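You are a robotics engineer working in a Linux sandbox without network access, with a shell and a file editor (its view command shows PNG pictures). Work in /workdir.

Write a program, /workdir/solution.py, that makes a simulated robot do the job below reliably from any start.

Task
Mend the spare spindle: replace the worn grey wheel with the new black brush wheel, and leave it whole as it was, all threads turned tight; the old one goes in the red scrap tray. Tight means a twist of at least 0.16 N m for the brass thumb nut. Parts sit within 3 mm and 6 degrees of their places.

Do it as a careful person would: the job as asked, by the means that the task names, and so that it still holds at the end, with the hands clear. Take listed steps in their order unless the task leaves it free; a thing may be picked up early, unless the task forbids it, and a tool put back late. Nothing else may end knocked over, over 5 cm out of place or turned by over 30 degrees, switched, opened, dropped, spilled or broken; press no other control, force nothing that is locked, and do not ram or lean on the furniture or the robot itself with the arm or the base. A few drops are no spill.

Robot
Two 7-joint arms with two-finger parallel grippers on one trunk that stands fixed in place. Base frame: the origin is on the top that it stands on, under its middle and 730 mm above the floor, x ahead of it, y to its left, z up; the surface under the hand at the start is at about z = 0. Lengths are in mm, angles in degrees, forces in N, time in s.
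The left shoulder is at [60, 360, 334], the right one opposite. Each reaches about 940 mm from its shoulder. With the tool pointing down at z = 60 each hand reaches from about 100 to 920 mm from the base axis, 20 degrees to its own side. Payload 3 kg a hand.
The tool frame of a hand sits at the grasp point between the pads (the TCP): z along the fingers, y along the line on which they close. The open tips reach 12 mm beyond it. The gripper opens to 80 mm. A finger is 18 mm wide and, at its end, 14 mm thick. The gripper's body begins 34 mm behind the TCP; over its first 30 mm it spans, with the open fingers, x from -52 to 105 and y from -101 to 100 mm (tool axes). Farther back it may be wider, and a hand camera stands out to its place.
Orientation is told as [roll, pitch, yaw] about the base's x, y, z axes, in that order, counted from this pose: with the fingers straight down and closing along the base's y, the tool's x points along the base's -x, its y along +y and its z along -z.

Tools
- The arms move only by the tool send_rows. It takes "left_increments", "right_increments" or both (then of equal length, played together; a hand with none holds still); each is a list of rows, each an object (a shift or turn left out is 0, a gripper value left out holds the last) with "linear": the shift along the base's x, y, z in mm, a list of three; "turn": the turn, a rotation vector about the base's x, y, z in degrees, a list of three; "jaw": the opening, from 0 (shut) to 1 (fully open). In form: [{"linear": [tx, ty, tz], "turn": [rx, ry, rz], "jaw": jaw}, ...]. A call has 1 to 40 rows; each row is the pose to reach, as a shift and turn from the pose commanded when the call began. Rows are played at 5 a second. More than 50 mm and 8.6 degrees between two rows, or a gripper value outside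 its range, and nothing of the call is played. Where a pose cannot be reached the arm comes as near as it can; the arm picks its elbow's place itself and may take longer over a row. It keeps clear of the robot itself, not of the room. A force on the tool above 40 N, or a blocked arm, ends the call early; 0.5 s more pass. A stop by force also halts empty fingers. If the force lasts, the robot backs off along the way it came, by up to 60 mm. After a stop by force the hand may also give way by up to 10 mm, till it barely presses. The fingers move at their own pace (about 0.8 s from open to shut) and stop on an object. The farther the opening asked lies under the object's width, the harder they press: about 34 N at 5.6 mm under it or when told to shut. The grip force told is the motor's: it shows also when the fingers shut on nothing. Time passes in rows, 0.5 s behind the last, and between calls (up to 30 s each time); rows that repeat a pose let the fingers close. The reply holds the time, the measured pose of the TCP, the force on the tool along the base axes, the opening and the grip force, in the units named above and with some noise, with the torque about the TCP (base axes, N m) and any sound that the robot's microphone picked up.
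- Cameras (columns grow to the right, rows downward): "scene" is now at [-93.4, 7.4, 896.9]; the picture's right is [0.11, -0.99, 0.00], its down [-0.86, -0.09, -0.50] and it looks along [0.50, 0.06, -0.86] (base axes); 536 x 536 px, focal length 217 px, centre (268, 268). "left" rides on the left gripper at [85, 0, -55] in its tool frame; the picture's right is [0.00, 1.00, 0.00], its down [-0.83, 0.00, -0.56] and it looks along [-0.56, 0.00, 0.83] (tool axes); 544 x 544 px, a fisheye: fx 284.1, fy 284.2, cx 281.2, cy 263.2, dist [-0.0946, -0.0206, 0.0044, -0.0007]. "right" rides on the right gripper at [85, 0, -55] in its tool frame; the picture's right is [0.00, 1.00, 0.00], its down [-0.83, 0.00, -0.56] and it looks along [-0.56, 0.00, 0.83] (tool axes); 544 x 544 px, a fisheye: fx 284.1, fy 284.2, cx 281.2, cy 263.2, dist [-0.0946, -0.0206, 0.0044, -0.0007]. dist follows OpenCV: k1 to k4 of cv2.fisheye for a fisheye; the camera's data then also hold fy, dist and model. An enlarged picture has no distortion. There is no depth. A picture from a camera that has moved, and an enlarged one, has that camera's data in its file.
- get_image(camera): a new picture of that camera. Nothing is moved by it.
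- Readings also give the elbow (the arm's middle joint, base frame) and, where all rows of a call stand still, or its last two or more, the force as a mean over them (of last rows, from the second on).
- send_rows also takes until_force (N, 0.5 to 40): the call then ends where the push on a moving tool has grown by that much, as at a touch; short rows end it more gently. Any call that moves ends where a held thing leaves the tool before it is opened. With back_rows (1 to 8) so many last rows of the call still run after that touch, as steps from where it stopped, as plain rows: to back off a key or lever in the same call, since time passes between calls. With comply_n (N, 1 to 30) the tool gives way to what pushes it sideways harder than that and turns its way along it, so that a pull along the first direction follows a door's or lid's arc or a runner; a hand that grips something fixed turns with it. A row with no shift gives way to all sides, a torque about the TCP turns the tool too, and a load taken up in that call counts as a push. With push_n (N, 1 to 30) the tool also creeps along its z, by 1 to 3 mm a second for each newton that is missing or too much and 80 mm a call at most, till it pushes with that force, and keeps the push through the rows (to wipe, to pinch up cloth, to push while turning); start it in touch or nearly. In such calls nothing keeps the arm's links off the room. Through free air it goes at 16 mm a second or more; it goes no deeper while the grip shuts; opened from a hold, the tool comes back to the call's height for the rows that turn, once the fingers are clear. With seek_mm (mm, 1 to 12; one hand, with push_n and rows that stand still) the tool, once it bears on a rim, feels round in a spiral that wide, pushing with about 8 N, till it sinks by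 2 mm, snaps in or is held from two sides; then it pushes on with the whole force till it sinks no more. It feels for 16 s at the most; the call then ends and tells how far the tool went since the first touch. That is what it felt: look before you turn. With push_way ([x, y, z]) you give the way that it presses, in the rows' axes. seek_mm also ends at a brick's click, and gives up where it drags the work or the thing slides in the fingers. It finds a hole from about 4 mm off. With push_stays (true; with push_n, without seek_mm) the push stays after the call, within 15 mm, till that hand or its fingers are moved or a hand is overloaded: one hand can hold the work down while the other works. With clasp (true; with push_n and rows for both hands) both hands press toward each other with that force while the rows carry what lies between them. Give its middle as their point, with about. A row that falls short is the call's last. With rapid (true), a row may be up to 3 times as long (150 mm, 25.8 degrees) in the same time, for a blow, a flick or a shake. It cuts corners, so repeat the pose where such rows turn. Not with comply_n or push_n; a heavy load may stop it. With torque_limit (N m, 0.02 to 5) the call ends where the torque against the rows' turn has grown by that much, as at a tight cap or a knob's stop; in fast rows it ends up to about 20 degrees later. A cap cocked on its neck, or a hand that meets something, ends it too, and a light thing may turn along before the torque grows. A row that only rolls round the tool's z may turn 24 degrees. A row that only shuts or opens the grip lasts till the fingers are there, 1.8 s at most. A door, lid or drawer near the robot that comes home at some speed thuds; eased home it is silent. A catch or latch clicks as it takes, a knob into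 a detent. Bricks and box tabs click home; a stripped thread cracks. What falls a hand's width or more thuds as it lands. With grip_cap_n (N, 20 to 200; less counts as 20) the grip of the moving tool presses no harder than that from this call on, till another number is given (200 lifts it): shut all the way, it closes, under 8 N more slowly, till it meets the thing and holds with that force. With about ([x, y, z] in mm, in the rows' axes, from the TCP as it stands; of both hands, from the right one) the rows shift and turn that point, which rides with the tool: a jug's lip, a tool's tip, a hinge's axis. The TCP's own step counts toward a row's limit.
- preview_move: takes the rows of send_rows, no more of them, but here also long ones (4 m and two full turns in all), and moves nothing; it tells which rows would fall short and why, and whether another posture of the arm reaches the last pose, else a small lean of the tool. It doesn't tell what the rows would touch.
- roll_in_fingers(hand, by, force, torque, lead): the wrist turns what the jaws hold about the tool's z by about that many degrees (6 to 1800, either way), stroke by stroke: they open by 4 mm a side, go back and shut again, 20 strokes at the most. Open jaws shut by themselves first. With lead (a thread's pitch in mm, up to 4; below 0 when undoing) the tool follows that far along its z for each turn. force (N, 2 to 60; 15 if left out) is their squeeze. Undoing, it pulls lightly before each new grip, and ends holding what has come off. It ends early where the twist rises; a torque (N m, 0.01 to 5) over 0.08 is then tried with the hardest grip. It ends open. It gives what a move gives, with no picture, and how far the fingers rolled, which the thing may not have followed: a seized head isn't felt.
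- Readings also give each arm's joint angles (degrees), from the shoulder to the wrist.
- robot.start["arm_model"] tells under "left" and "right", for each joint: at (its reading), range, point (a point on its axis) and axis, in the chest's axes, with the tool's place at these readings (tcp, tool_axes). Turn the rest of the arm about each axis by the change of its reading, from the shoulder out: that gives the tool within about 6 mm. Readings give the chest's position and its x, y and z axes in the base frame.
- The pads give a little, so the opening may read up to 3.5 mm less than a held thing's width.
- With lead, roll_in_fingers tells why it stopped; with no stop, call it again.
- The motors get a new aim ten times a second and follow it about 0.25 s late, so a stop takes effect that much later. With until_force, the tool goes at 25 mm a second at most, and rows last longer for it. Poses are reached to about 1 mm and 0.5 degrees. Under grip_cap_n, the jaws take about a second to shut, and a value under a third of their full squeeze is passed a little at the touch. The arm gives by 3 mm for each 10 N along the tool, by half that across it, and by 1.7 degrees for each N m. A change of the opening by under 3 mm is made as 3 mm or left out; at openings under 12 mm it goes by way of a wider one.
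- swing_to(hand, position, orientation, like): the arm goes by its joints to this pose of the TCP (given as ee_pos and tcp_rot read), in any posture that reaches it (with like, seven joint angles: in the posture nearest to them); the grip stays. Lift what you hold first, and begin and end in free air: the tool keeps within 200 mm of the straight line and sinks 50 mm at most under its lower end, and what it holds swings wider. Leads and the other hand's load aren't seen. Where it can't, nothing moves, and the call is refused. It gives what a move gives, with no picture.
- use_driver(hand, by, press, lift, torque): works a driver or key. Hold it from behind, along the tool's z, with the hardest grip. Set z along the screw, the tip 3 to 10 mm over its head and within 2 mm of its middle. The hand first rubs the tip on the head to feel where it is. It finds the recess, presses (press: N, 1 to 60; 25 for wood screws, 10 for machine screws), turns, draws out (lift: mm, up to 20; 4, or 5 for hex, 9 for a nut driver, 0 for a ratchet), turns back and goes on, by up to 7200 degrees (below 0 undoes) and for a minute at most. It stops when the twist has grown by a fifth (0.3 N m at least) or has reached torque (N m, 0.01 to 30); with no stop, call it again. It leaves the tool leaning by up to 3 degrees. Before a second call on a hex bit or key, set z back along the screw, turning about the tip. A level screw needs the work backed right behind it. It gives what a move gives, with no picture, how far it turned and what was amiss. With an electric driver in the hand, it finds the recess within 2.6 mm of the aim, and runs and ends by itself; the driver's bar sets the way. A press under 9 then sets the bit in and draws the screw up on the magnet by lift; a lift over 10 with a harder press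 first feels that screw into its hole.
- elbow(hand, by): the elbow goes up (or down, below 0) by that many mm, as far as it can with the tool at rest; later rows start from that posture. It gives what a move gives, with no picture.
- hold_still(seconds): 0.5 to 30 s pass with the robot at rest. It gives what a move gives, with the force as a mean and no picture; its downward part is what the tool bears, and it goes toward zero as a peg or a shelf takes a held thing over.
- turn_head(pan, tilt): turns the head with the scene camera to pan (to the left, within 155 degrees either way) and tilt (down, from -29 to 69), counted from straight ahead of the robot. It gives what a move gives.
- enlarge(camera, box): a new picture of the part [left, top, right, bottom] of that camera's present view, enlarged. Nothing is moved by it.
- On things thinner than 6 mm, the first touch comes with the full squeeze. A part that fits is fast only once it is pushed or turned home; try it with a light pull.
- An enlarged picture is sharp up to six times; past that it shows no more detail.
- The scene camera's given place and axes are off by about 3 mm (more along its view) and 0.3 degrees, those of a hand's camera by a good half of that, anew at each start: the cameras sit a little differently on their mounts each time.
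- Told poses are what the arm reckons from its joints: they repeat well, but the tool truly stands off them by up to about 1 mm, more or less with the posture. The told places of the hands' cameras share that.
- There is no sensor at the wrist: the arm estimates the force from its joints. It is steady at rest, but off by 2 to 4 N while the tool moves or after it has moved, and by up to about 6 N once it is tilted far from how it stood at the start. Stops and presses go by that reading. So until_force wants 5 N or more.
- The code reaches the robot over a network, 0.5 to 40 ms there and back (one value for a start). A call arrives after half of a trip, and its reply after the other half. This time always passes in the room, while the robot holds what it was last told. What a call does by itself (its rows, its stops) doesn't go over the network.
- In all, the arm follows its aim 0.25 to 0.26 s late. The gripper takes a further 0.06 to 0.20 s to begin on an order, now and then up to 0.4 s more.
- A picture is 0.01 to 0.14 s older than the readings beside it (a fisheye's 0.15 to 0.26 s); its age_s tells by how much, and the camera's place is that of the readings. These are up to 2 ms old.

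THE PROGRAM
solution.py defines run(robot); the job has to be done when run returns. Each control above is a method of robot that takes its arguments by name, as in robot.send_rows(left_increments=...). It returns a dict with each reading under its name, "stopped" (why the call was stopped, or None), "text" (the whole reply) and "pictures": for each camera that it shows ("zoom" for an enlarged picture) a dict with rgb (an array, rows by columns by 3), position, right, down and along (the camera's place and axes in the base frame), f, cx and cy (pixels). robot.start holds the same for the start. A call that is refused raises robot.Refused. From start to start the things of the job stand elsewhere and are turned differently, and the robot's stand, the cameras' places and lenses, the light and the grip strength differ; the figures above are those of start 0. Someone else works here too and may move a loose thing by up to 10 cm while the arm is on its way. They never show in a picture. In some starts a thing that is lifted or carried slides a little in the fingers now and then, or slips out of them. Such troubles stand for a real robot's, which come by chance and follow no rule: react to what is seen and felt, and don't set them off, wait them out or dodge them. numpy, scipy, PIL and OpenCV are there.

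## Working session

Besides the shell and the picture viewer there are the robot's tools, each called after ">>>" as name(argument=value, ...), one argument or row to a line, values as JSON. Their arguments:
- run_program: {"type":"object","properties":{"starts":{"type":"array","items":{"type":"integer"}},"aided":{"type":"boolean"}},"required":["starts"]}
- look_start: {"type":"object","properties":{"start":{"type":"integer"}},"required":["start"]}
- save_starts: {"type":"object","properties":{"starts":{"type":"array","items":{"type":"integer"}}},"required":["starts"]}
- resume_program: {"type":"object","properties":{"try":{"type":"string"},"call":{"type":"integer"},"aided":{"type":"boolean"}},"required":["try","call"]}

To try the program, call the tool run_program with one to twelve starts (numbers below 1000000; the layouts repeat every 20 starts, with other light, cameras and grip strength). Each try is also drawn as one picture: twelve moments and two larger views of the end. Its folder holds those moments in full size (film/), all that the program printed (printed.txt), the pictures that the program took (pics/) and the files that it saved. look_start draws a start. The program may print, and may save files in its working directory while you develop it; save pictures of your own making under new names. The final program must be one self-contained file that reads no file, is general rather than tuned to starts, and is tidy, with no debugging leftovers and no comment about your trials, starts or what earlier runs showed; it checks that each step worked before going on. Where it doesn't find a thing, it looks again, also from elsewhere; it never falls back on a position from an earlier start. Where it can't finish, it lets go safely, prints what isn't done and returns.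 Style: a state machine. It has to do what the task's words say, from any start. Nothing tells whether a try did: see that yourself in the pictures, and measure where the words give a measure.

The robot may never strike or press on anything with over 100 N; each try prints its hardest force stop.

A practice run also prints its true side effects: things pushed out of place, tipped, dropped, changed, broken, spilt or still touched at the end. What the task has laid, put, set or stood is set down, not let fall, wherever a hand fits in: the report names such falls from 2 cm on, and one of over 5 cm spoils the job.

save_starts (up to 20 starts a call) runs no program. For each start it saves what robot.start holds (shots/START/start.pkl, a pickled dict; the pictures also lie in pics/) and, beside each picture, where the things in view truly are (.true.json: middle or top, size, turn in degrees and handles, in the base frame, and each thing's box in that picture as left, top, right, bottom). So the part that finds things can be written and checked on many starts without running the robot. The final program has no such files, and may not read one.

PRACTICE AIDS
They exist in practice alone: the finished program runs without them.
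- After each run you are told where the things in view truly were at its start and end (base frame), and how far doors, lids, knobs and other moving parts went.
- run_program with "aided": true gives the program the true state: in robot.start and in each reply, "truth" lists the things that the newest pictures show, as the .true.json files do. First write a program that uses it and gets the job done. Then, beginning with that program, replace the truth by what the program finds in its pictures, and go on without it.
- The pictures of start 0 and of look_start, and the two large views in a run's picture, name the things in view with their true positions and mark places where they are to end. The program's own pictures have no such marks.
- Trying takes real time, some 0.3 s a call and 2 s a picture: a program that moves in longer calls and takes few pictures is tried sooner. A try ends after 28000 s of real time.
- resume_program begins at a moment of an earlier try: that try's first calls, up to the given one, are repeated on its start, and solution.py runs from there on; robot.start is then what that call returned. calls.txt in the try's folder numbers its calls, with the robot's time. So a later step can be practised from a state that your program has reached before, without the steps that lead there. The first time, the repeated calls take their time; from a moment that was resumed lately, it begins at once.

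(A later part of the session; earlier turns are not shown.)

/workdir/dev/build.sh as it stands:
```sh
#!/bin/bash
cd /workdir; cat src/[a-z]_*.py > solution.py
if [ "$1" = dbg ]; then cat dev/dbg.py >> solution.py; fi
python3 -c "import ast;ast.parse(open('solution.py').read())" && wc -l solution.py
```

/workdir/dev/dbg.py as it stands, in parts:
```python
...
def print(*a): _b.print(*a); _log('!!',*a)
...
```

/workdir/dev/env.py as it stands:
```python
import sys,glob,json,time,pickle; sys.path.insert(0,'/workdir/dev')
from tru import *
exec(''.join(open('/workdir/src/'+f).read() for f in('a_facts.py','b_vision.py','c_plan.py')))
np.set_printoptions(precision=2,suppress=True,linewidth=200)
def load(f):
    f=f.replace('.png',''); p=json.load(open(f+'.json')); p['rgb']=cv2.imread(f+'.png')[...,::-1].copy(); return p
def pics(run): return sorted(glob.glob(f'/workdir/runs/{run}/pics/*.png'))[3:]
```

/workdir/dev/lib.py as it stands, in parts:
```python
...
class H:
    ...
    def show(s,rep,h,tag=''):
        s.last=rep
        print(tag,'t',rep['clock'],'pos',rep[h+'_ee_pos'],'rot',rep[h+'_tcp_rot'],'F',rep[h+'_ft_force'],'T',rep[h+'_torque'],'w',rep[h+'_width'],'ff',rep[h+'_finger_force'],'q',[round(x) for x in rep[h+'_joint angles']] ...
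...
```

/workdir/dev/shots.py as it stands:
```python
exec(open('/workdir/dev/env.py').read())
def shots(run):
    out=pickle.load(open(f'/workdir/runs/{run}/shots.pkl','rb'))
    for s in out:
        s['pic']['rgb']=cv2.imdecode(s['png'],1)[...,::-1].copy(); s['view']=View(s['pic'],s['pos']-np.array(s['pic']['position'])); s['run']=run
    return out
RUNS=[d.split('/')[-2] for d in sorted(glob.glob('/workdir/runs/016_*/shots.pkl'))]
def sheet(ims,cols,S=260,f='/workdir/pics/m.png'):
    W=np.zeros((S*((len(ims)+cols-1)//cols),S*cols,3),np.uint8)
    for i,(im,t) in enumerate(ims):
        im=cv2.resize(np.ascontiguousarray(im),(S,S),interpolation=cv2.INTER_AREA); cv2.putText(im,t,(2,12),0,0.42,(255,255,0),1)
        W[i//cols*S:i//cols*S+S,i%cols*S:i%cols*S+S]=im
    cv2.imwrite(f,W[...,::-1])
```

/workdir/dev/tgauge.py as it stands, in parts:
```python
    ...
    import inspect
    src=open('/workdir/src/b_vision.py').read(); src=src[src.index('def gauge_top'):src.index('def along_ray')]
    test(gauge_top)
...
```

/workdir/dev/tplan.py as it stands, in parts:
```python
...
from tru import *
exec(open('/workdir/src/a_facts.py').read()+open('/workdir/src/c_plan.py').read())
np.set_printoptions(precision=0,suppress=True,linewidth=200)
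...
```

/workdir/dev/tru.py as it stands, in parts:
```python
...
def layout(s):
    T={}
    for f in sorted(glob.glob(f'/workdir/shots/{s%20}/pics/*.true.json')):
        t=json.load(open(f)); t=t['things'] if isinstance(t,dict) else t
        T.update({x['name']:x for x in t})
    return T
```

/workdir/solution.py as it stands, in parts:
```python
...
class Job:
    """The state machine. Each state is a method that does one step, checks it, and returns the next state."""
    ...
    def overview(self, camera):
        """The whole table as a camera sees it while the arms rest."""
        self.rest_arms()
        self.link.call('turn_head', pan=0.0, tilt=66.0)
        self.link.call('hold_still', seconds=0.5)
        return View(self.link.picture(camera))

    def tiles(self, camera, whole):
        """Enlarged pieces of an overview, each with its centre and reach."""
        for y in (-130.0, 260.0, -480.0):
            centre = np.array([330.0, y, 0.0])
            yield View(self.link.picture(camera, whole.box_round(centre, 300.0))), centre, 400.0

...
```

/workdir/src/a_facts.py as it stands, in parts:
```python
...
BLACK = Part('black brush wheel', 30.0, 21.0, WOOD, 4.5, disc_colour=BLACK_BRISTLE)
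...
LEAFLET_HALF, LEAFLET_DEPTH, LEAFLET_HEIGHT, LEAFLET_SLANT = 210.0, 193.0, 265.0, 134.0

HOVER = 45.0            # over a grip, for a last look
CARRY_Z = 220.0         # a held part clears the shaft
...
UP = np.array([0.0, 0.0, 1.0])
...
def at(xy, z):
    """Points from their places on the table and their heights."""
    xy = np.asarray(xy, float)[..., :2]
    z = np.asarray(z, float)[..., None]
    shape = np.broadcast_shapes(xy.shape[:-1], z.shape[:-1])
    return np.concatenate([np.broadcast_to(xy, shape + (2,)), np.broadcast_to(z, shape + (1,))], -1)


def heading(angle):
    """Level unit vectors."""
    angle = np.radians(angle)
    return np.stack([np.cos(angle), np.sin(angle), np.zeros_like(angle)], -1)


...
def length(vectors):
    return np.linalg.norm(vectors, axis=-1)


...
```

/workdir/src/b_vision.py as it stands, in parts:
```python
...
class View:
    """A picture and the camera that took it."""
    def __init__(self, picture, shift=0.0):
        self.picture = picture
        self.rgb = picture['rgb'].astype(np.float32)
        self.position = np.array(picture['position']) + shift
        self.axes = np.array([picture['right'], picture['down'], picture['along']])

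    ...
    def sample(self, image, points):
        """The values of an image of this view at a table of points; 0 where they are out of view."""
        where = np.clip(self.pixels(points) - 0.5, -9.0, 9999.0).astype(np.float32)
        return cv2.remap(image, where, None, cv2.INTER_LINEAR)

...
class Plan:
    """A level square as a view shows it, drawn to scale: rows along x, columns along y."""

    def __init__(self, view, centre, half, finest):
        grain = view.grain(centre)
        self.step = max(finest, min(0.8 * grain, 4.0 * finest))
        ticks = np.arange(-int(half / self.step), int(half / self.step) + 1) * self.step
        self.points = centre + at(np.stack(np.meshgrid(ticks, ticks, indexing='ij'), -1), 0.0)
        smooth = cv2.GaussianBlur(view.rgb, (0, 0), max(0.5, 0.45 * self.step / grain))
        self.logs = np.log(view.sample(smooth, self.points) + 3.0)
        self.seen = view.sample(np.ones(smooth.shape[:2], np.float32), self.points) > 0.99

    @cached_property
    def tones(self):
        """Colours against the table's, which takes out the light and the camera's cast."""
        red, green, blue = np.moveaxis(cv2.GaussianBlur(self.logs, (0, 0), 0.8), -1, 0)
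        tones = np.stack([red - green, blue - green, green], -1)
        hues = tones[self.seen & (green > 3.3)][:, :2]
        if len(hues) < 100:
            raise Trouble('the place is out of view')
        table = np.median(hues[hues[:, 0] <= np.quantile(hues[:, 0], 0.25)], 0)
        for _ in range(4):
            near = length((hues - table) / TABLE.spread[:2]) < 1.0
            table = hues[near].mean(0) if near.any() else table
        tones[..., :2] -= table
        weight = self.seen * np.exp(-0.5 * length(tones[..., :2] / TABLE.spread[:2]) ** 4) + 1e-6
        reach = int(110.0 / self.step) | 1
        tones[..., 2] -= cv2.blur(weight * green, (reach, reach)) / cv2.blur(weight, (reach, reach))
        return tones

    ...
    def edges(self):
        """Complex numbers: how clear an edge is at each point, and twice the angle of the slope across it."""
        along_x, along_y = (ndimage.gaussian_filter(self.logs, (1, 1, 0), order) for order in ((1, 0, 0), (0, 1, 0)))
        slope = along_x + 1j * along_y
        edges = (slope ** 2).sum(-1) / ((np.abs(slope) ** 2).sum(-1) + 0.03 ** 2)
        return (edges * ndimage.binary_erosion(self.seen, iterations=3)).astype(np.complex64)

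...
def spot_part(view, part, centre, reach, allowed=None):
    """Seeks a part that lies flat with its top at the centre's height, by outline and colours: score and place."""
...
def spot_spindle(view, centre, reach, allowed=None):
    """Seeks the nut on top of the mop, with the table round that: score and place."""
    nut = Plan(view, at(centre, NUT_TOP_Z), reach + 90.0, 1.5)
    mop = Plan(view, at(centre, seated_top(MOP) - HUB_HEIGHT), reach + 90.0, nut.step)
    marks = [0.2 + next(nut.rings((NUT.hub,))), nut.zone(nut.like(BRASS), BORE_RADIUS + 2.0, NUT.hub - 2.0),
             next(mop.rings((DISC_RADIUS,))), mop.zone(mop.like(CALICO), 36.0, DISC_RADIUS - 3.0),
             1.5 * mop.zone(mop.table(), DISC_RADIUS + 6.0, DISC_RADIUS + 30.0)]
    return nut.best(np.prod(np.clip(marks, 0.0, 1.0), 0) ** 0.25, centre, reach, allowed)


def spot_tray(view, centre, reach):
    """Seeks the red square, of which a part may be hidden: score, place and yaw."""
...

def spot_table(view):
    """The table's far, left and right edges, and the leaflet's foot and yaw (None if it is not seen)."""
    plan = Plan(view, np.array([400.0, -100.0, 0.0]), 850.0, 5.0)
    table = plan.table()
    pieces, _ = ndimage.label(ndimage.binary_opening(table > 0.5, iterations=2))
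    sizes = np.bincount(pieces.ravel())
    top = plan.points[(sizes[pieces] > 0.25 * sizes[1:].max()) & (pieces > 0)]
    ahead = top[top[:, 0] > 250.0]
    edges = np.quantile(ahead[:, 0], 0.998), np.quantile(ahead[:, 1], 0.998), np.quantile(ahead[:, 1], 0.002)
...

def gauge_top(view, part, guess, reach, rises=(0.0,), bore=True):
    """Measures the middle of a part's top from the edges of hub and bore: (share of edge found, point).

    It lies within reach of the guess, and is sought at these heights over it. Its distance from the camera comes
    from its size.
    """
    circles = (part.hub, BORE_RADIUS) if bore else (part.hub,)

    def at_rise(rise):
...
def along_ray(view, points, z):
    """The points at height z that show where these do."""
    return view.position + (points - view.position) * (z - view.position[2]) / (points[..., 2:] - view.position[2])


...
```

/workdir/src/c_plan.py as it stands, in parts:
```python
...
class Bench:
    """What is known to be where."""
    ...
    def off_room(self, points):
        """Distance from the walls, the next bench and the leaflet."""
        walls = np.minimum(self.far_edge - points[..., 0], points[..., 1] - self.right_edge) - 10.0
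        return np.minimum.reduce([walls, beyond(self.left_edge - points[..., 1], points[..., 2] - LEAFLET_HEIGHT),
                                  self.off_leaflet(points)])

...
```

```bash
cd /workdir; dev/build.sh; cat >> solution.py <<'E'

def run(robot):
    j=Job(robot)
    for c in j.CAMERAS:
        w=j.overview(c); list(j.tiles(c,w))
E
```

```text
1754 solution.py
```

>>> run_program(
  starts=[44,188,182,164,117,110,157,121,105,113,119,107],
)

```text
start 44: the program ran to its end; ended at 11 s after 20 calls; force stops 0; side effects: none; picture: runs/026_start44/film.png
truly, at the start (base frame, mm): black brush wheel middle [297.0, -279.0, 15.0], turned 45.0 degrees; brown brush wheel middle [285.0, -95.0, 85.0], turned -90.0 degrees; calico mop middle [285.0, -95.0, 131.0], turned -90.0 degrees; clamp flange middle [285.0, -95.0, 151.0], turned -90.0 degrees; brass thumb nut middle [285.0, -95.0, 164.0], turned -90.0 degrees; worn grey wheel middle [285.0, -95.0, 55.0], turned -90.0 degrees; spindle scrap top [375.0, 235.0, 4.0], turned -90.0 degrees; leaflet middle [612.0, -218.0, 133.0], turned -89.0 degrees
truly, at the end (base frame, mm): black brush wheel middle [297.0, -279.0, 15.0], turned 45.0 degrees; brown brush wheel middle [285.0, -95.0, 85.0], turned -90.0 degrees; calico mop middle [285.0, -95.0, 131.0], turned -90.0 degrees; clamp flange middle [285.0, -95.0, 151.0], turned -90.0 degrees; brass thumb nut middle [285.0, -95.0, 164.0], turned -90.0 degrees; worn grey wheel middle [285.0, -95.0, 55.0], turned -90.0 degrees; spindle scrap top [375.0, 235.0, 4.0], turned -90.0 degrees

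start 188: the program ran to its end; ended at 11 s after 20 calls; force stops 0; side effects: none; picture: runs/026_start188/film.png
truly, at the start (base frame, mm): black brush wheel middle [275.0, -321.0, 15.0], turned 13.0 degrees; brown brush wheel middle [235.0, -45.0, 85.0], turned -90.0 degrees; calico mop middle [235.0, -45.0, 131.0], turned -90.0 degrees; clamp flange middle [235.0, -45.0, 151.0], turned -90.0 degrees; brass thumb nut middle [235.0, -45.0, 164.0], turned -90.0 degrees; worn grey wheel middle [235.0, -45.0, 55.0], turned -90.0 degrees; spindle scrap top [325.0, 285.0, 4.0], turned -90.0 degrees; leaflet middle [562.0, -111.0, 133.0], turned -91.0 degrees
truly, at the end (base frame, mm): black brush wheel middle [275.0, -321.0, 15.0], turned 13.0 degrees; brown brush wheel middle [235.0, -45.0, 85.0], turned -90.0 degrees; calico mop middle [235.0, -45.0, 131.0], turned -90.0 degrees; clamp flange middle [235.0, -45.0, 151.0], turned -90.0 degrees; brass thumb nut middle [235.0, -45.0, 164.0], turned -90.0 degrees; worn grey wheel middle [235.0, -45.0, 55.0], turned -90.0 degrees; spindle scrap top [325.0, 285.0, 4.0], turned -90.0 degrees

start 182: the program ran to its end; ended at 11 s after 20 calls; force stops 0; side effects: none; picture: runs/026_start182/film.png
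truly, at the start (base frame, mm): black brush wheel middle [266.0, -331.0, 15.0], turned -44.0 degrees; brown brush wheel middle [235.0, -45.0, 85.0], turned -90.0 degrees; calico mop middle [235.0, -45.0, 131.0], turned -90.0 degrees; clamp flange middle [235.0, -45.0, 151.0], turned -90.0 degrees; brass thumb nut middle [235.0, -45.0, 164.0], turned -90.0 degrees; worn grey wheel middle [235.0, -45.0, 55.0], turned -90.0 degrees; spindle scrap top [325.0, 285.0, 4.0], turned -90.0 degrees; leaflet middle [554.0, -1.0, 133.0], turned -98.0 degrees; red scrap tray middle [325.0, 285.0, 15.0], turned -90.0 degrees
truly, at the end (base frame, mm): black brush wheel middle [266.0, -331.0, 15.0], turned -44.0 degrees; brown brush wheel middle [235.0, -45.0, 85.0], turned -90.0 degrees; calico mop middle [235.0, -45.0, 131.0], turned -90.0 degrees; clamp flange middle [235.0, -45.0, 151.0], turned -90.0 degrees; brass thumb nut middle [235.0, -45.0, 164.0], turned -90.0 degrees; worn grey wheel middle [235.0, -45.0, 55.0], turned -90.0 degrees; spindle scrap top [325.0, 285.0, 4.0], turned -90.0 degrees

start 164: the program ran to its end; ended at 11 s after 20 calls; force stops 0; side effects: none; picture: runs/026_start164/film.png
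truly, at the start (base frame, mm): black brush wheel middle [297.0, -279.0, 15.0], turned 45.0 degrees; brown brush wheel middle [285.0, -95.0, 85.0], turned -90.0 degrees; calico mop middle [285.0, -95.0, 131.0], turned -90.0 degrees; clamp flange middle [285.0, -95.0, 151.0], turned -90.0 degrees; brass thumb nut middle [285.0, -95.0, 164.0], turned -90.0 degrees; worn grey wheel middle [285.0, -95.0, 55.0], turned -90.0 degrees; spindle scrap top [375.0, 235.0, 4.0], turned -90.0 degrees; leaflet middle [612.0, -218.0, 133.0], turned -89.0 degrees; red scrap tray middle [375.0, 235.0, 15.0], turned -90.0 degrees
truly, at the end (base frame, mm): black brush wheel middle [297.0, -279.0, 15.0], turned 45.0 degrees; brown brush wheel middle [285.0, -95.0, 85.0], turned -90.0 degrees; calico mop middle [285.0, -95.0, 131.0], turned -90.0 degrees; clamp flange middle [285.0, -95.0, 151.0], turned -90.0 degrees; brass thumb nut middle [285.0, -95.0, 164.0], turned -90.0 degrees; worn grey wheel middle [285.0, -95.0, 55.0], turned -90.0 degrees; spindle scrap top [375.0, 235.0, 4.0], turned -90.0 degrees

start 117: the program ran to its end; ended at 11 s after 20 calls; force stops 0; side effects: none; picture: runs/026_start117/film.png
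truly, at the start (base frame, mm): black brush wheel middle [337.0, -343.0, 15.0], turned 106.0 degrees; brown brush wheel middle [235.0, -195.0, 85.0], turned -90.0 degrees; calico mop middle [235.0, -195.0, 131.0], turned -90.0 degrees; clamp flange middle [235.0, -195.0, 151.0], turned -90.0 degrees; brass thumb nut middle [235.0, -195.0, 164.0], turned -90.0 degrees; worn grey wheel middle [235.0, -195.0, 55.0], turned -90.0 degrees; spindle scrap top [325.0, 135.0, 4.0], turned -90.0 degrees; leaflet middle [523.0, -200.0, 133.0], turned -92.0 degrees; red scrap tray middle [325.0, 135.0, 15.0], turned -90.0 degrees
truly, at the end (base frame, mm): black brush wheel middle [337.0, -343.0, 15.0], turned 106.0 degrees; brown brush wheel middle [235.0, -195.0, 85.0], turned -90.0 degrees; calico mop middle [235.0, -195.0, 131.0], turned -90.0 degrees; clamp flange middle [235.0, -195.0, 151.0], turned -90.0 degrees; brass thumb nut middle [235.0, -195.0, 164.0], turned -90.0 degrees; worn grey wheel middle [235.0, -195.0, 55.0], turned -90.0 degrees; spindle scrap top [325.0, 135.0, 4.0], turned -90.0 degrees

start 110: the program ran to its end; ended at 10 s after 20 calls; force stops 0; side effects: none; picture: runs/026_start110/film.png
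truly, at the start (base frame, mm): black brush wheel middle [289.0, -499.0, 15.0], turned 14.0 degrees; brown brush wheel middle [285.0, -145.0, 85.0], turned -90.0 degrees; calico mop middle [285.0, -145.0, 131.0], turned -90.0 degrees; clamp flange middle [285.0, -145.0, 151.0], turned -90.0 degrees; brass thumb nut middle [285.0, -145.0, 164.0], turned -90.0 degrees; worn grey wheel middle [285.0, -145.0, 55.0], turned -90.0 degrees; spindle scrap top [375.0, 185.0, 4.0], turned -90.0 degrees; leaflet middle [563.0, -142.0, 133.0], turned -105.0 degrees
truly, at the end (base frame, mm): black brush wheel middle [289.0, -499.0, 15.0], turned 14.0 degrees; brown brush wheel middle [285.0, -145.0, 85.0], turned -90.0 degrees; calico mop middle [285.0, -145.0, 131.0], turned -90.0 degrees; clamp flange middle [285.0, -145.0, 151.0], turned -90.0 degrees; brass thumb nut middle [285.0, -145.0, 164.0], turned -90.0 degrees; worn grey wheel middle [285.0, -145.0, 55.0], turned -90.0 degrees; spindle scrap top [375.0, 185.0, 4.0], turned -90.0 degrees

start 157: the program ran to its end; ended at 10 s after 20 calls; force stops 0; side effects: none; picture: runs/026_start157/film.png
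truly, at the start (base frame, mm): black brush wheel middle [337.0, -343.0, 15.0], turned 106.0 degrees; brown brush wheel middle [235.0, -195.0, 85.0], turned -90.0 degrees; calico mop middle [235.0, -195.0, 131.0], turned -90.0 degrees; clamp flange middle [235.0, -195.0, 151.0], turned -90.0 degrees; brass thumb nut middle [235.0, -195.0, 164.0], turned -90.0 degrees; worn grey wheel middle [235.0, -195.0, 55.0], turned -90.0 degrees; spindle scrap top [325.0, 135.0, 4.0], turned -90.0 degrees; leaflet middle [523.0, -200.0, 133.0], turned -92.0 degrees
truly, at the end (base frame, mm): black brush wheel middle [337.0, -343.0, 15.0], turned 106.0 degrees; brown brush wheel middle [235.0, -195.0, 85.0], turned -90.0 degrees; calico mop middle [235.0, -195.0, 131.0], turned -90.0 degrees; clamp flange middle [235.0, -195.0, 151.0], turned -90.0 degrees; brass thumb nut middle [235.0, -195.0, 164.0], turned -90.0 degrees; worn grey wheel middle [235.0, -195.0, 55.0], turned -90.0 degrees; spindle scrap top [325.0, 135.0, 4.0], turned -90.0 degrees

start 121: the program ran to its end; ended at 11 s after 20 calls; force stops 0; side effects: none; picture: runs/026_start121/film.png
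truly, at the start (base frame, mm): black brush wheel middle [191.0, -198.0, 15.0], turned -28.0 degrees; brown brush wheel middle [285.0, 5.0, 85.0], turned -90.0 degrees; calico mop middle [285.0, 5.0, 131.0], turned -90.0 degrees; clamp flange middle [285.0, 5.0, 151.0], turned -90.0 degrees; brass thumb nut middle [285.0, 5.0, 164.0], turned -90.0 degrees; worn grey wheel middle [285.0, 5.0, 55.0], turned -90.0 degrees; spindle scrap top [375.0, 335.0, 4.0], turned -90.0 degrees; leaflet middle [567.0, -142.0, 133.0], turned -74.0 degrees; red scrap tray middle [375.0, 335.0, 15.0], turned -90.0 degrees
truly, at the end (base frame, mm): black brush wheel middle [191.0, -198.0, 15.0], turned -28.0 degrees; brown brush wheel middle [285.0, 5.0, 85.0], turned -90.0 degrees; calico mop middle [285.0, 5.0, 131.0], turned -90.0 degrees; clamp flange middle [285.0, 5.0, 151.0], turned -90.0 degrees; brass thumb nut middle [285.0, 5.0, 164.0], turned -90.0 degrees; worn grey wheel middle [285.0, 5.0, 55.0], turned -90.0 degrees; spindle scrap top [375.0, 335.0, 4.0], turned -90.0 degrees

start 105: the program ran to its end; ended at 11 s after 20 calls; force stops 0; side effects: none; picture: runs/026_start105/film.png
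truly, at the start (base frame, mm): black brush wheel middle [246.0, -148.0, 15.0], turned -55.0 degrees; brown brush wheel middle [235.0, 5.0, 85.0], turned -90.0 degrees; calico mop middle [235.0, 5.0, 131.0], turned -90.0 degrees; clamp flange middle [235.0, 5.0, 151.0], turned -90.0 degrees; brass thumb nut middle [235.0, 5.0, 164.0], turned -90.0 degrees; worn grey wheel middle [235.0, 5.0, 55.0], turned -90.0 degrees; spindle scrap top [325.0, 335.0, 4.0], turned -90.0 degrees; leaflet middle [462.0, -204.0, 133.0], turned -82.0 degrees
truly, at the end (base frame, mm): black brush wheel middle [246.0, -148.0, 15.0], turned -55.0 degrees; brown brush wheel middle [235.0, 5.0, 85.0], turned -90.0 degrees; calico mop middle [235.0, 5.0, 131.0], turned -90.0 degrees; clamp flange middle [235.0, 5.0, 151.0], turned -90.0 degrees; brass thumb nut middle [235.0, 5.0, 164.0], turned -90.0 degrees; worn grey wheel middle [235.0, 5.0, 55.0], turned -90.0 degrees; spindle scrap top [325.0, 335.0, 4.0], turned -90.0 degrees

start 113: the program ran to its end; ended at 10 s after 20 calls; force stops 0; side effects: none; picture: runs/026_start113/film.png
truly, at the start (base frame, mm): black brush wheel middle [266.0, -272.0, 15.0], turned -67.0 degrees; brown brush wheel middle [285.0, -95.0, 85.0], turned -90.0 degrees; calico mop middle [285.0, -95.0, 131.0], turned -90.0 degrees; clamp flange middle [285.0, -95.0, 151.0], turned -90.0 degrees; brass thumb nut middle [285.0, -95.0, 164.0], turned -90.0 degrees; worn grey wheel middle [285.0, -95.0, 55.0], turned -90.0 degrees; spindle scrap top [375.0, 235.0, 4.0], turned -90.0 degrees; leaflet middle [606.0, -195.0, 133.0], turned -85.0 degrees; red scrap tray middle [375.0, 235.0, 15.0], turned -90.0 degrees
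truly, at the end (base frame, mm): black brush wheel middle [266.0, -272.0, 15.0], turned -67.0 degrees; brown brush wheel middle [285.0, -95.0, 85.0], turned -90.0 degrees; calico mop middle [285.0, -95.0, 131.0], turned -90.0 degrees; clamp flange middle [285.0, -95.0, 151.0], turned -90.0 degrees; brass thumb nut middle [285.0, -95.0, 164.0], turned -90.0 degrees; worn grey wheel middle [285.0, -95.0, 55.0], turned -90.0 degrees; spindle scrap top [375.0, 235.0, 4.0], turned -90.0 degrees

start 119: the program ran to its end; ended at 11 s after 20 calls; force stops 0; side effects: none; picture: runs/026_start119/film.png
truly, at the start (base frame, mm): black brush wheel middle [252.0, -357.0, 15.0], turned 124.0 degrees; brown brush wheel middle [285.0, -145.0, 85.0], turned -90.0 degrees; calico mop middle [285.0, -145.0, 131.0], turned -90.0 degrees; clamp flange middle [285.0, -145.0, 151.0], turned -90.0 degrees; brass thumb nut middle [285.0, -145.0, 164.0], turned -90.0 degrees; worn grey wheel middle [285.0, -145.0, 55.0], turned -90.0 degrees; spindle scrap top [375.0, 185.0, 4.0], turned -90.0 degrees; leaflet middle [512.0, -200.0, 133.0], turned -84.0 degrees
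truly, at the end (base frame, mm): black brush wheel middle [252.0, -357.0, 15.0], turned 124.0 degrees; brown brush wheel middle [285.0, -145.0, 85.0], turned -90.0 degrees; calico mop middle [285.0, -145.0, 131.0], turned -90.0 degrees; clamp flange middle [285.0, -145.0, 151.0], turned -90.0 degrees; brass thumb nut middle [285.0, -145.0, 164.0], turned -90.0 degrees; worn grey wheel middle [285.0, -145.0, 55.0], turned -90.0 degrees; spindle scrap top [375.0, 185.0, 4.0], turned -90.0 degrees

start 107: the program ran to its end; ended at 11 s after 20 calls; force stops 0; side effects: none; picture: runs/026_start107/film.png
truly, at the start (base frame, mm): black brush wheel middle [246.0, -263.0, 15.0], turned -170.0 degrees; brown brush wheel middle [285.0, -95.0, 85.0], turned -90.0 degrees; calico mop middle [285.0, -95.0, 131.0], turned -90.0 degrees; clamp flange middle [285.0, -95.0, 151.0], turned -90.0 degrees; brass thumb nut middle [285.0, -95.0, 164.0], turned -90.0 degrees; worn grey wheel middle [285.0, -95.0, 55.0], turned -90.0 degrees; spindle scrap top [375.0, 235.0, 4.0], turned -90.0 degrees; leaflet middle [521.0, -114.0, 133.0], turned -78.0 degrees; red scrap tray middle [375.0, 235.0, 15.0], turned -90.0 degrees
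truly, at the end (base frame, mm): black brush wheel middle [246.0, -263.0, 15.0], turned -170.0 degrees; brown brush wheel middle [285.0, -95.0, 85.0], turned -90.0 degrees; calico mop middle [285.0, -95.0, 131.0], turned -90.0 degrees; clamp flange middle [285.0, -95.0, 151.0], turned -90.0 degrees; brass thumb nut middle [285.0, -95.0, 164.0], turned -90.0 degrees; worn grey wheel middle [285.0, -95.0, 55.0], turned -90.0 degrees; spindle scrap top [375.0, 235.0, 4.0], turned -90.0 degrees
```

```bash
cd /workdir; ls runs/026_start44/pics | grep png | tr '\n' ' '; cat > dev/tsv.py <<'E'
exec(open('/workdir/dev/shots.py').read())
ims=[]
for s in (44,188,182,110):
    fs=pics(f'026_start{s}')
    ims+=[(load(fs[i])['rgb'],str(s)) for i in (0,4,8)]
sheet(ims,3,340)
E
python3 dev/tsv.py
```

```text
000_left.png 000_right.png 000_scene.png 006_scene.png 007_zoom.png 008_zoom.png 009_zoom.png 012_left.png 013_zoom.png 014_zoom.png 015_zoom.png 018_right.png 019_zoom.png 020_zoom.png 021_zoom.png 
```

View /workdir/pics/m.png

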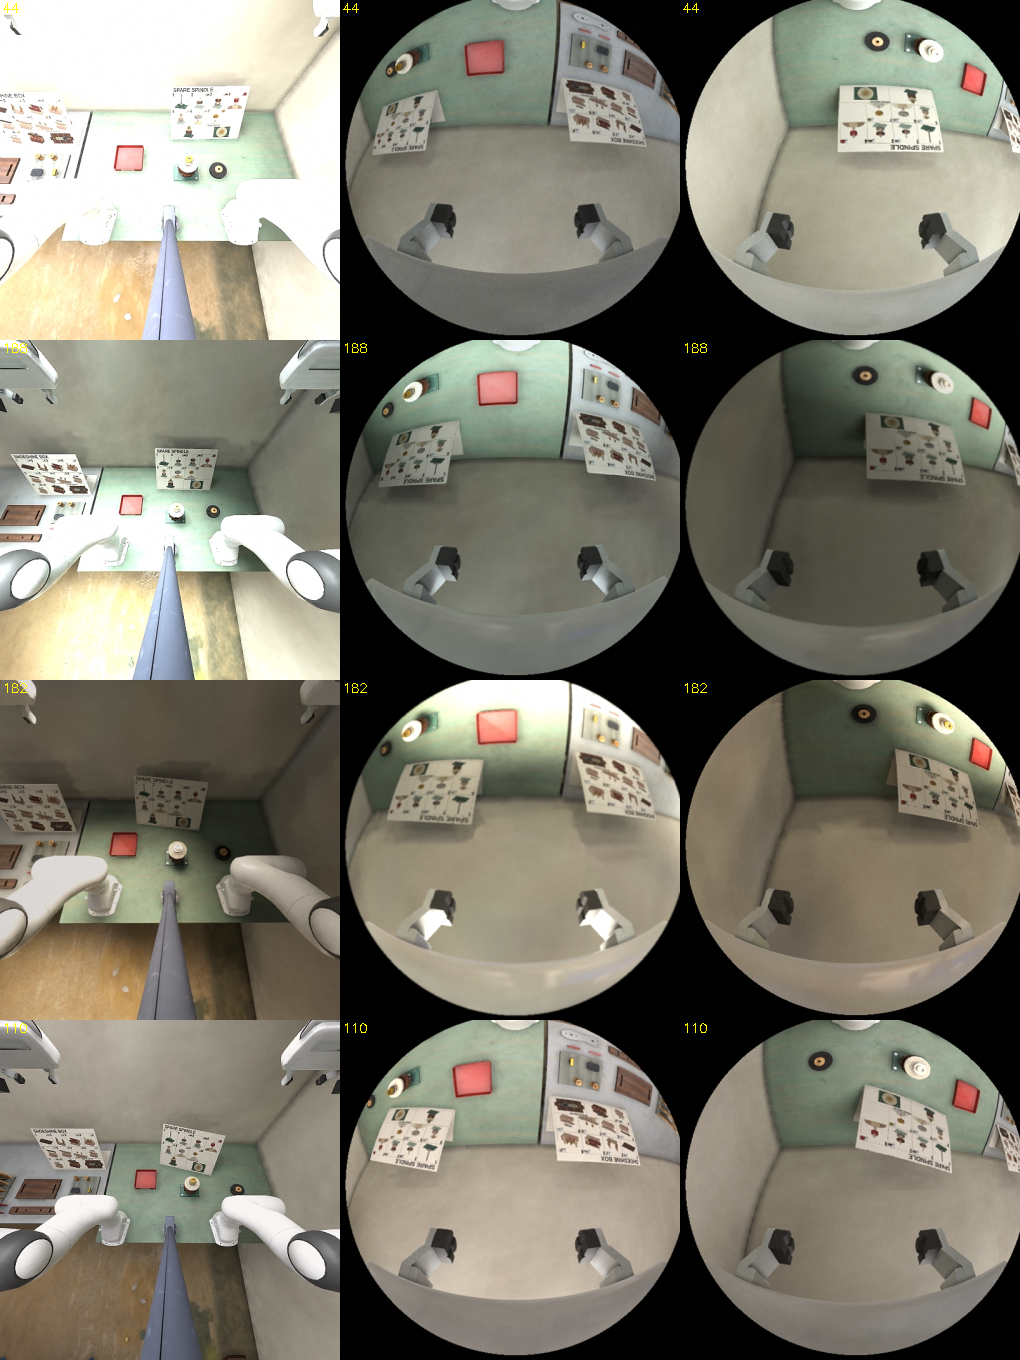

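```bash
cd /workdir; python3 - <<'E'
import re
p='src/b_vision.py'; s=open(p).read()
old=s[s.index("def spot_table(view):"):s.index("def gauge_top(")]
new='''def spot_edges(views):
    """The table's far, left and right edges, from the whole of it that these views show."""
    found = []
    for view in views:
        plan = Plan(view, TABLE_MIDDLE, 850.0, 5.0)
        pieces, _ = ndimage.label(ndimage.binary_opening(plan.table() > 0.5, iterations=2))
        sizes = np.bincount(pieces[pieces > 0], minlength=1)
        top = plan.points[(sizes[pieces] > 0.25 * sizes.max()) & (plan.points[..., 0] > 250.0)]
        found.append(np.quantile(top[:, [0, 1, 1]] * [1, 1, -1], 0.998, 0) if len(top) else np.zeros(3))
    return np.array(found) * [1, 1, -1]


def spot_leaflet(views, edges):
    """Seeks the leaflet as a shape that hides the table: its foot and yaw, or None for the foot."""
    plans = [Plan(view, TABLE_MIDDLE, 850.0, 5.0) for view in views]
    maps = [np.dstack([plan.table() * plan.lit, plan.lit]).astype(np.float32) for plan in plans]

    def table_at(feet, yaw, spots):
        """How much table shows at spots given as (back from the foot, across, up)."""
        points = at(feet, 0.0)[:, None] + np.array(spots) @ np.array([heading(yaw), heading(yaw + 90.0), UP])
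        table, lit = sum(cv2.remap(image, plan.cells(along_ray(view, points, 0.0)), None, cv2.INTER_LINEAR).sum(1)
                         for view, plan, image in zip(views, plans, maps)).T
        return (table + 0.5) / (lit + 1.0)

    slant, across = LEAFLET_SLANT / LEAFLET_HEIGHT, np.linspace(-1.0, 1.0, 15) * (LEAFLET_HALF - 8.0)
    face = [(slant * up, side, up) for up in (6.0, 15.0) for side in across]
    face += [(slant * up, side, up) for up in (30.0, 50.0, 70.0, 90.0) for side in across[[0, -1]]]
    front = [(back, side, 0.0) for back in (-7.0, -16.0) for side in across]
    flanks = [(slant * up, way * (LEAFLET_HALF + out), up) for up in (0.0, 15.0, 30.0, 50.0) for way in (-1, 1)
              for out in (8.0, 20.0)]
    feet = np.array(list(itertools.product(np.arange(250.0, edges[0] - 80.0, 5.0), np.arange(edges[2], edges[1], 8.0))))
    best = (0.3, None, 0.0)
    for yaw in np.arange(-45.0, 46.0, 3.0):
        scores = (table_at(feet, yaw, front) + table_at(feet, yaw, flanks)) / 2 - 1.5 * table_at(feet, yaw, face)
        best = max(best, (scores.max(), feet[scores.argmax()], yaw), key=lambda entry: entry[0])
    return best


'''
s=s.replace(old,new)
s=s.replace('''        self.seen = view.sample(np.ones(smooth.shape[:2], np.float32), self.points) > 0.99
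''','''        self.seen = view.sample(np.ones(smooth.shape[:2], np.float32), self.points) > 0.99
        self.lit = self.seen & (self.logs[..., 1] > np.log(25.0)) & (self.logs.max(-1) < np.log(250.0))

    def cells(self, points):
        """Columns and rows of this plan that lie under points."""
        return ((points - self.points[0, 0])[..., 1::-1] / self.step).astype(np.float32)
''')
s=s.replace("hues = tones[self.seen & (green > 3.3)][:, :2]","hues = tones[self.lit][:, :2]")
open(p,'w').write(s)
p='src/a_facts.py'; s=open(p).read()
s=s.replace("HOVER = 45.0 ","TABLE_MIDDLE = np.array([400.0, -100.0, 0.0])       # roughly\nHOVER = 45.0 ")
open(p,'w').write(s)
E
cat > dev/tsv.py <<'E'
exec(open('/workdir/dev/shots.py').read())
ims=[]
for s in (44,188,182,164,117,110,157,121,105,113,119,107):
    fs=pics(f'026_start{s}'); T=layout(s); V=[View(load(f)) for f in fs]; t=time.time()
    sp=np.array(T['brass thumb nut']['centre']); b=np.array(T['black brush wheel']['centre']); tr=np.array(T['spindle scrap']['top']); L=T['leaflet']
    foot=np.array(L['centre'][:2])-96.5*heading(L['yaw']+90.)[:2]
    W=V[0::4]; true=np.array([sp[0]+455,sp[1]+625,sp[1]-620])
    e=spot_edges(W); print(s,'edges',*(e-true).round().T,end=' ')
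    sc,lf,yaw=spot_leaflet(W,true); print('leaf %.2f'%sc,None if lf is None else (lf-foot).round(),round(yaw-L['yaw']-90),'%.1fs'%(time.time()-t))
    if s in (44,188,182,164):
        for v in W:
            p=Plan(v,TABLE_MIDDLE,850.,5.); ims.append(((np.dstack([p.table(),p.table(),p.lit*0.6])*255).astype(np.uint8)[::-1,::-1],str(s)))
sheet(ims,3,280)
E
python3 dev/tsv.py
```

```text
44 edges [-10.   0.  10.] [-555.   -5.   15.] [ 5. 10.  0.] leaf 0.55 [4. 1.] -1 6.1s
188 edges [20. 10. 10.] [10.  5. 15.] [ 0. 10.  0.] leaf 0.62 [9. 4.] 1 5.2s
182 edges [15.  5.  5.] [ 5. -5.  0.] [  0. -10.   0.] leaf 0.70 [2. 3.] -1 4.5s
164 edges [ 0. 10.  5.] [ 0. -5.  5.] [-5.  0.  5.] leaf 0.59 [4. 1.] 2 5.2s
117 edges [5. 5. 5.] [  5. -10.  10.] [0. 5. 5.] leaf 0.71 [ 3. -2.] 2 4.5s
110 edges [10.  0.  5.] [  5. -10.   0.] [0. 0. 0.] leaf 0.74 [5. 0.] 0 5.0s
157 edges [10. 10. 10.] [ 0. -5. 10.] [-10.  -5.   0.] leaf 0.67 [ 3. -2.] 2 4.6s
121 edges [10. 10.  0.] [0. 0. 0.] [-5. -5.  0.] leaf 0.65 [6. 2.] -1 5.2s
105 edges [10. 10. 10.] [0. 5. 5.] [-10.   0.   0.] leaf 0.59 [ 4. -6.] 1 4.5s
113 edges [10. 15.  0.] [  0. -10.   5.] [  0. -10.   0.] leaf 0.62 [5. 0.] 1 5.2s
119 edges [ 5.  5. 10.] [ 5. -5.  5.] [5. 0. 0.] leaf 0.66 [4. 5.] 0 5.3s
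107 edges [-5.  5.  5.] [-5. -5.  9.] [0. 0. 5.] leaf 0.66 [3. 3.] 0 5.2s
```

View /workdir/pics/m.png

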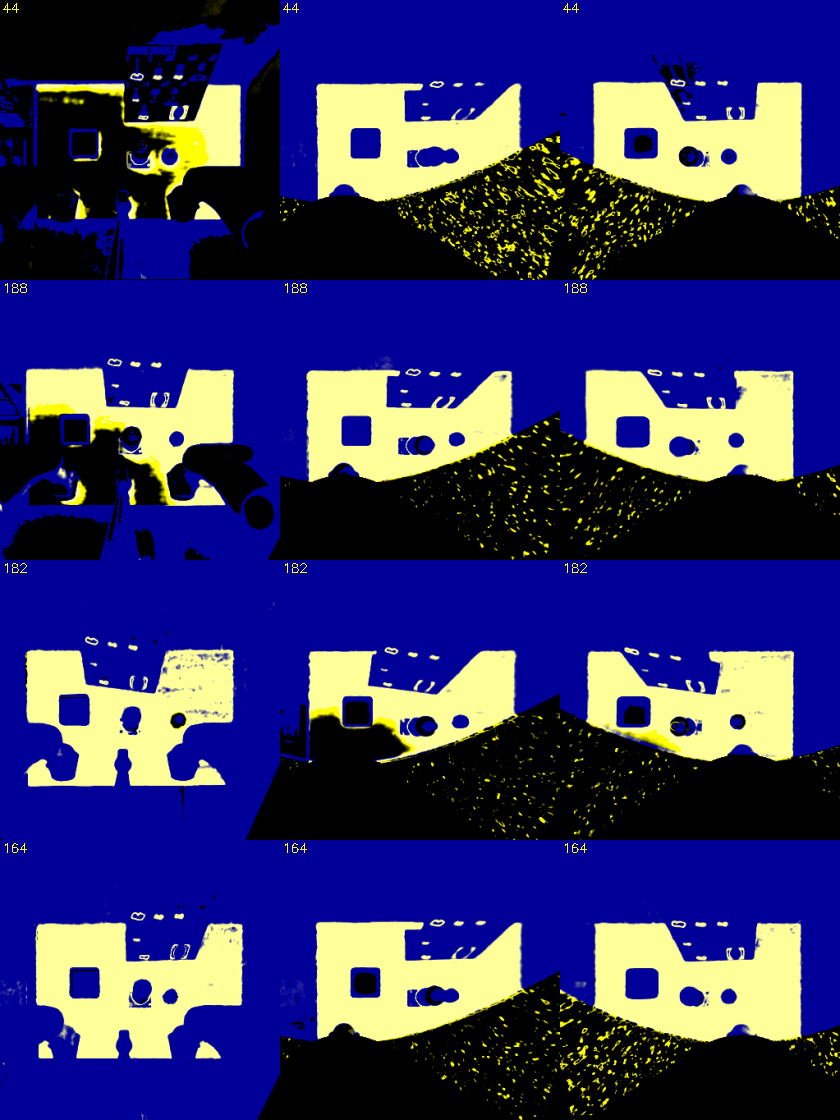

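```bash
cd /workdir; python3 - <<'E'
p='src/b_vision.py'; s=open(p).read()
s=s.replace("ndimage.binary_opening(plan.table() > 0.5, iterations=2)","ndimage.binary_opening(plan.table() * plan.lit > 0.5, iterations=2)")
s=s.replace("return np.array(found) * [1, 1, -1]","return np.median(found, 0) * [1, 1, -1]")
open(p,'w').write(s)
E
cat > dev/tsv2.py <<'E'
exec(open('/workdir/dev/shots.py').read())
for s in (44,188,182,164,117,110,157,121,105,113,119,107):
    fs=pics(f'026_start{s}'); T=layout(s); V=[View(load(f)) for f in fs]; t=time.time()
    sp=np.array(T['brass thumb nut']['centre']); b=np.array(T['black brush wheel']['centre']); tr=np.array(T['spindle scrap']['top']); L=T['leaflet']
    B=Bench(); B.far_edge,B.left_edge,B.right_edge=sp[0]+455,sp[1]+625,sp[1]-620
    B.leaflet=np.array(L['centre'][:2])-96.5*heading(L['yaw']+90.)[:2]; B.leaflet_yaw=L['yaw']+90
    print(s,end=' ')
    for k in (0,4,8):
        sc,p,y=spot_tray(V[k],np.array([350.,0,15]),600); print('| tray %.2f %3d'%(sc,length((p-tr)[:2])),end=' ')
        tiles=[(V[k+1+i],np.array([330.,y,0]),400.) for i,y in enumerate((-130.,260.,-480.))]
        sc,p=max((spot_spindle(*t,lambda q:B.off_room(at(q,0.))>30) for t in tiles),key=lambda e:e[0]); print('sp %.2f %3d'%(sc,length((p-sp)[:2])),end=' ')
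        r=[spot_part(v,BLACK,at(c,30.),re,lambda q:(B.off_room(at(q,0.))>-10)&(length(q[:,:2]-sp[:2])>80)) for v,c,re in tiles]
        sc,p=max(r,key=lambda e:e[0]); print('blk %.2f %3d'%(sc,length((p-b)[:2])),'fp %.2f'%max([0]+[a for a,q in r if length((q-b)[:2])>30]),end=' ')
    print('%.1fs'%(time.time()-t))
E
python3 dev/tsv2.py
```

```text
44 | tray 0.45   7 sp 0.48   9 blk 0.90   7 fp 0.10 | tray 0.98   2 Traceback (most recent call last):
  File "/workdir/dev/tsv2.py", line 11, in <module>
    sc,p=max((spot_spindle(*t,lambda q:B.off_room(at(q,0.))>30) for t in tiles),key=lambda e:e[0]); print('sp %.2f %3d'%(sc,length((p-sp)[:2])),end=' ')
         ~~~^^^^^^^^^^^^^^^^^^^^^^^^^^^^^^^^^^^^^^^^^^^^^^^^^^^^^^^^^^^^^^^^^^^^^^^^^^^^^^^^^^^^^^
  File "/workdir/dev/tsv2.py", line 11, in <genexpr>
    sc,p=max((spot_spindle(*t,lambda q:B.off_room(at(q,0.))>30) for t in tiles),key=lambda e:e[0]); print('sp %.2f %3d'%(sc,length((p-sp)[:2])),end=' ')
              ~~~~~~~~~~~~^^^^^^^^^^^^^^^^^^^^^^^^^^^^^^^^^^^^^
  File "<string>", line 342, in spot_spindle
    return _wrapfunc(a, 'clip', a_min, a_max, out=out, **kwargs)
    return _wrapit(obj, method, *args, **kwds)
    conv = _array_converter(obj)
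ValueError: setting an array element with a sequence. The requested array has an inhomogeneous shape after 1 dimensions. The detected shape was (5,) + inhomogeneous part.
```

```bash
cd /workdir; python3 - <<'E'
p='src/b_vision.py'; s=open(p).read()
s=s.replace('''    def __init__(self, view, centre, half, finest):
        grain = view.grain(centre)
        self.step = max(finest, min(0.8 * grain, 4.0 * finest))''','''    def __init__(self, view, centre, half, finest, coarsest=None):
        grain = view.grain(centre)
        self.step = float(np.clip(0.8 * grain, finest, coarsest or 4.0 * finest))''')
s=s.replace("reach + 90.0, nut.step)","reach + 90.0, nut.step, nut.step)")
open(p,'w').write(s)
E
python3 dev/tsv2.py
```

```text
44 | tray 0.45   7 sp 0.48   9 blk 0.90   7 fp 0.10 | tray 0.98   2 sp 0.86   6 blk 0.85   3 fp 0.05 | tray 0.75  11 sp 0.80   4 blk 0.92   2 fp 0.08 8.6s
188 | tray 0.54  13 sp 0.74   4 blk 0.91   4 fp 0.11 | tray 0.98   7 sp 0.88  10 blk 0.81   9 fp 0.12 | tray 0.77   7 sp 0.84   2 blk 0.96   0 fp 0.26 8.0s
182 | tray 0.79  11 sp 0.45   6 blk 0.79   5 fp 0.05 | tray 0.77   5 sp 0.87   1 blk 0.81   4 fp 0.13 | tray 0.73   7 sp 0.94   1 blk 0.90   0 fp 0.14 7.7s
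164 | tray 0.77   2 sp 0.91   4 blk 0.92   4 fp 0.04 | tray 0.96   4 sp 0.84   2 blk 0.86   4 fp 0.10 | tray 0.81   3 sp 0.58   1 blk 0.86   1 fp 0.04 7.9s
117 | tray 0.82   6 sp 0.96   2 blk 0.88   1 fp 0.04 | tray 0.97   5 sp 0.83   0 blk 0.82   1 fp 0.05 | tray 0.83   6 sp 0.84   3 blk 0.95   3 fp 0.07 8.6s
110 | tray 0.88   8 sp 0.96   0 blk 0.86   0 fp 0.11 | tray 0.97   3 sp 0.86   3 blk 0.77   5 fp 0.07 | tray 0.82   2 sp 0.83   0 blk 0.96   1 fp 0.10 9.3s
157 | tray 0.92   3 sp 0.96   3 blk 0.90   4 fp 0.08 | tray 0.95   3 sp 0.82   2 blk 0.79   3 fp 0.07 | tray 0.85   7 sp 0.80   3 blk 0.91   1 fp 0.11 9.1s
121 | tray 0.78   1 sp 0.84   2 blk 0.95   3 fp 0.11 | tray 0.94   4 sp 0.90   1 blk 0.84   1 fp 0.15 | tray 0.74   5 sp 0.93   4 blk 0.97   3 fp 0.17 9.2s
105 | tray 0.80   5 sp 0.81   3 blk 0.97   3 fp 0.08 | tray 0.97   4 sp 0.89   1 blk 0.86   1 fp 0.26 | tray 0.74   6 sp 0.86   5 blk 0.90   3 fp 0.27 9.3s
113 | tray 0.81   7 sp 0.95   3 blk 0.93   3 fp 0.04 | tray 0.96  10 sp 0.83   5 blk 0.87   7 fp 0.07 | tray 0.79   3 sp 0.85   1 blk 0.91   1 fp 0.09 9.6s
119 | tray 0.84   4 sp 0.85   4 blk 0.91   5 fp 0.06 | tray 0.96   3 sp 0.85   2 blk 0.79   2 fp 0.06 | tray 0.82   5 sp 0.82   4 blk 0.96   3 fp 0.08 8.9s
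107 | tray 0.91   4 sp 0.92   6 blk 0.94   5 fp 0.04 | tray 0.96   2 sp 0.84   0 blk 0.86   0 fp 0.05 | tray 0.78   6 sp 0.84   1 blk 0.95   2 fp 0.10 9.3s
```

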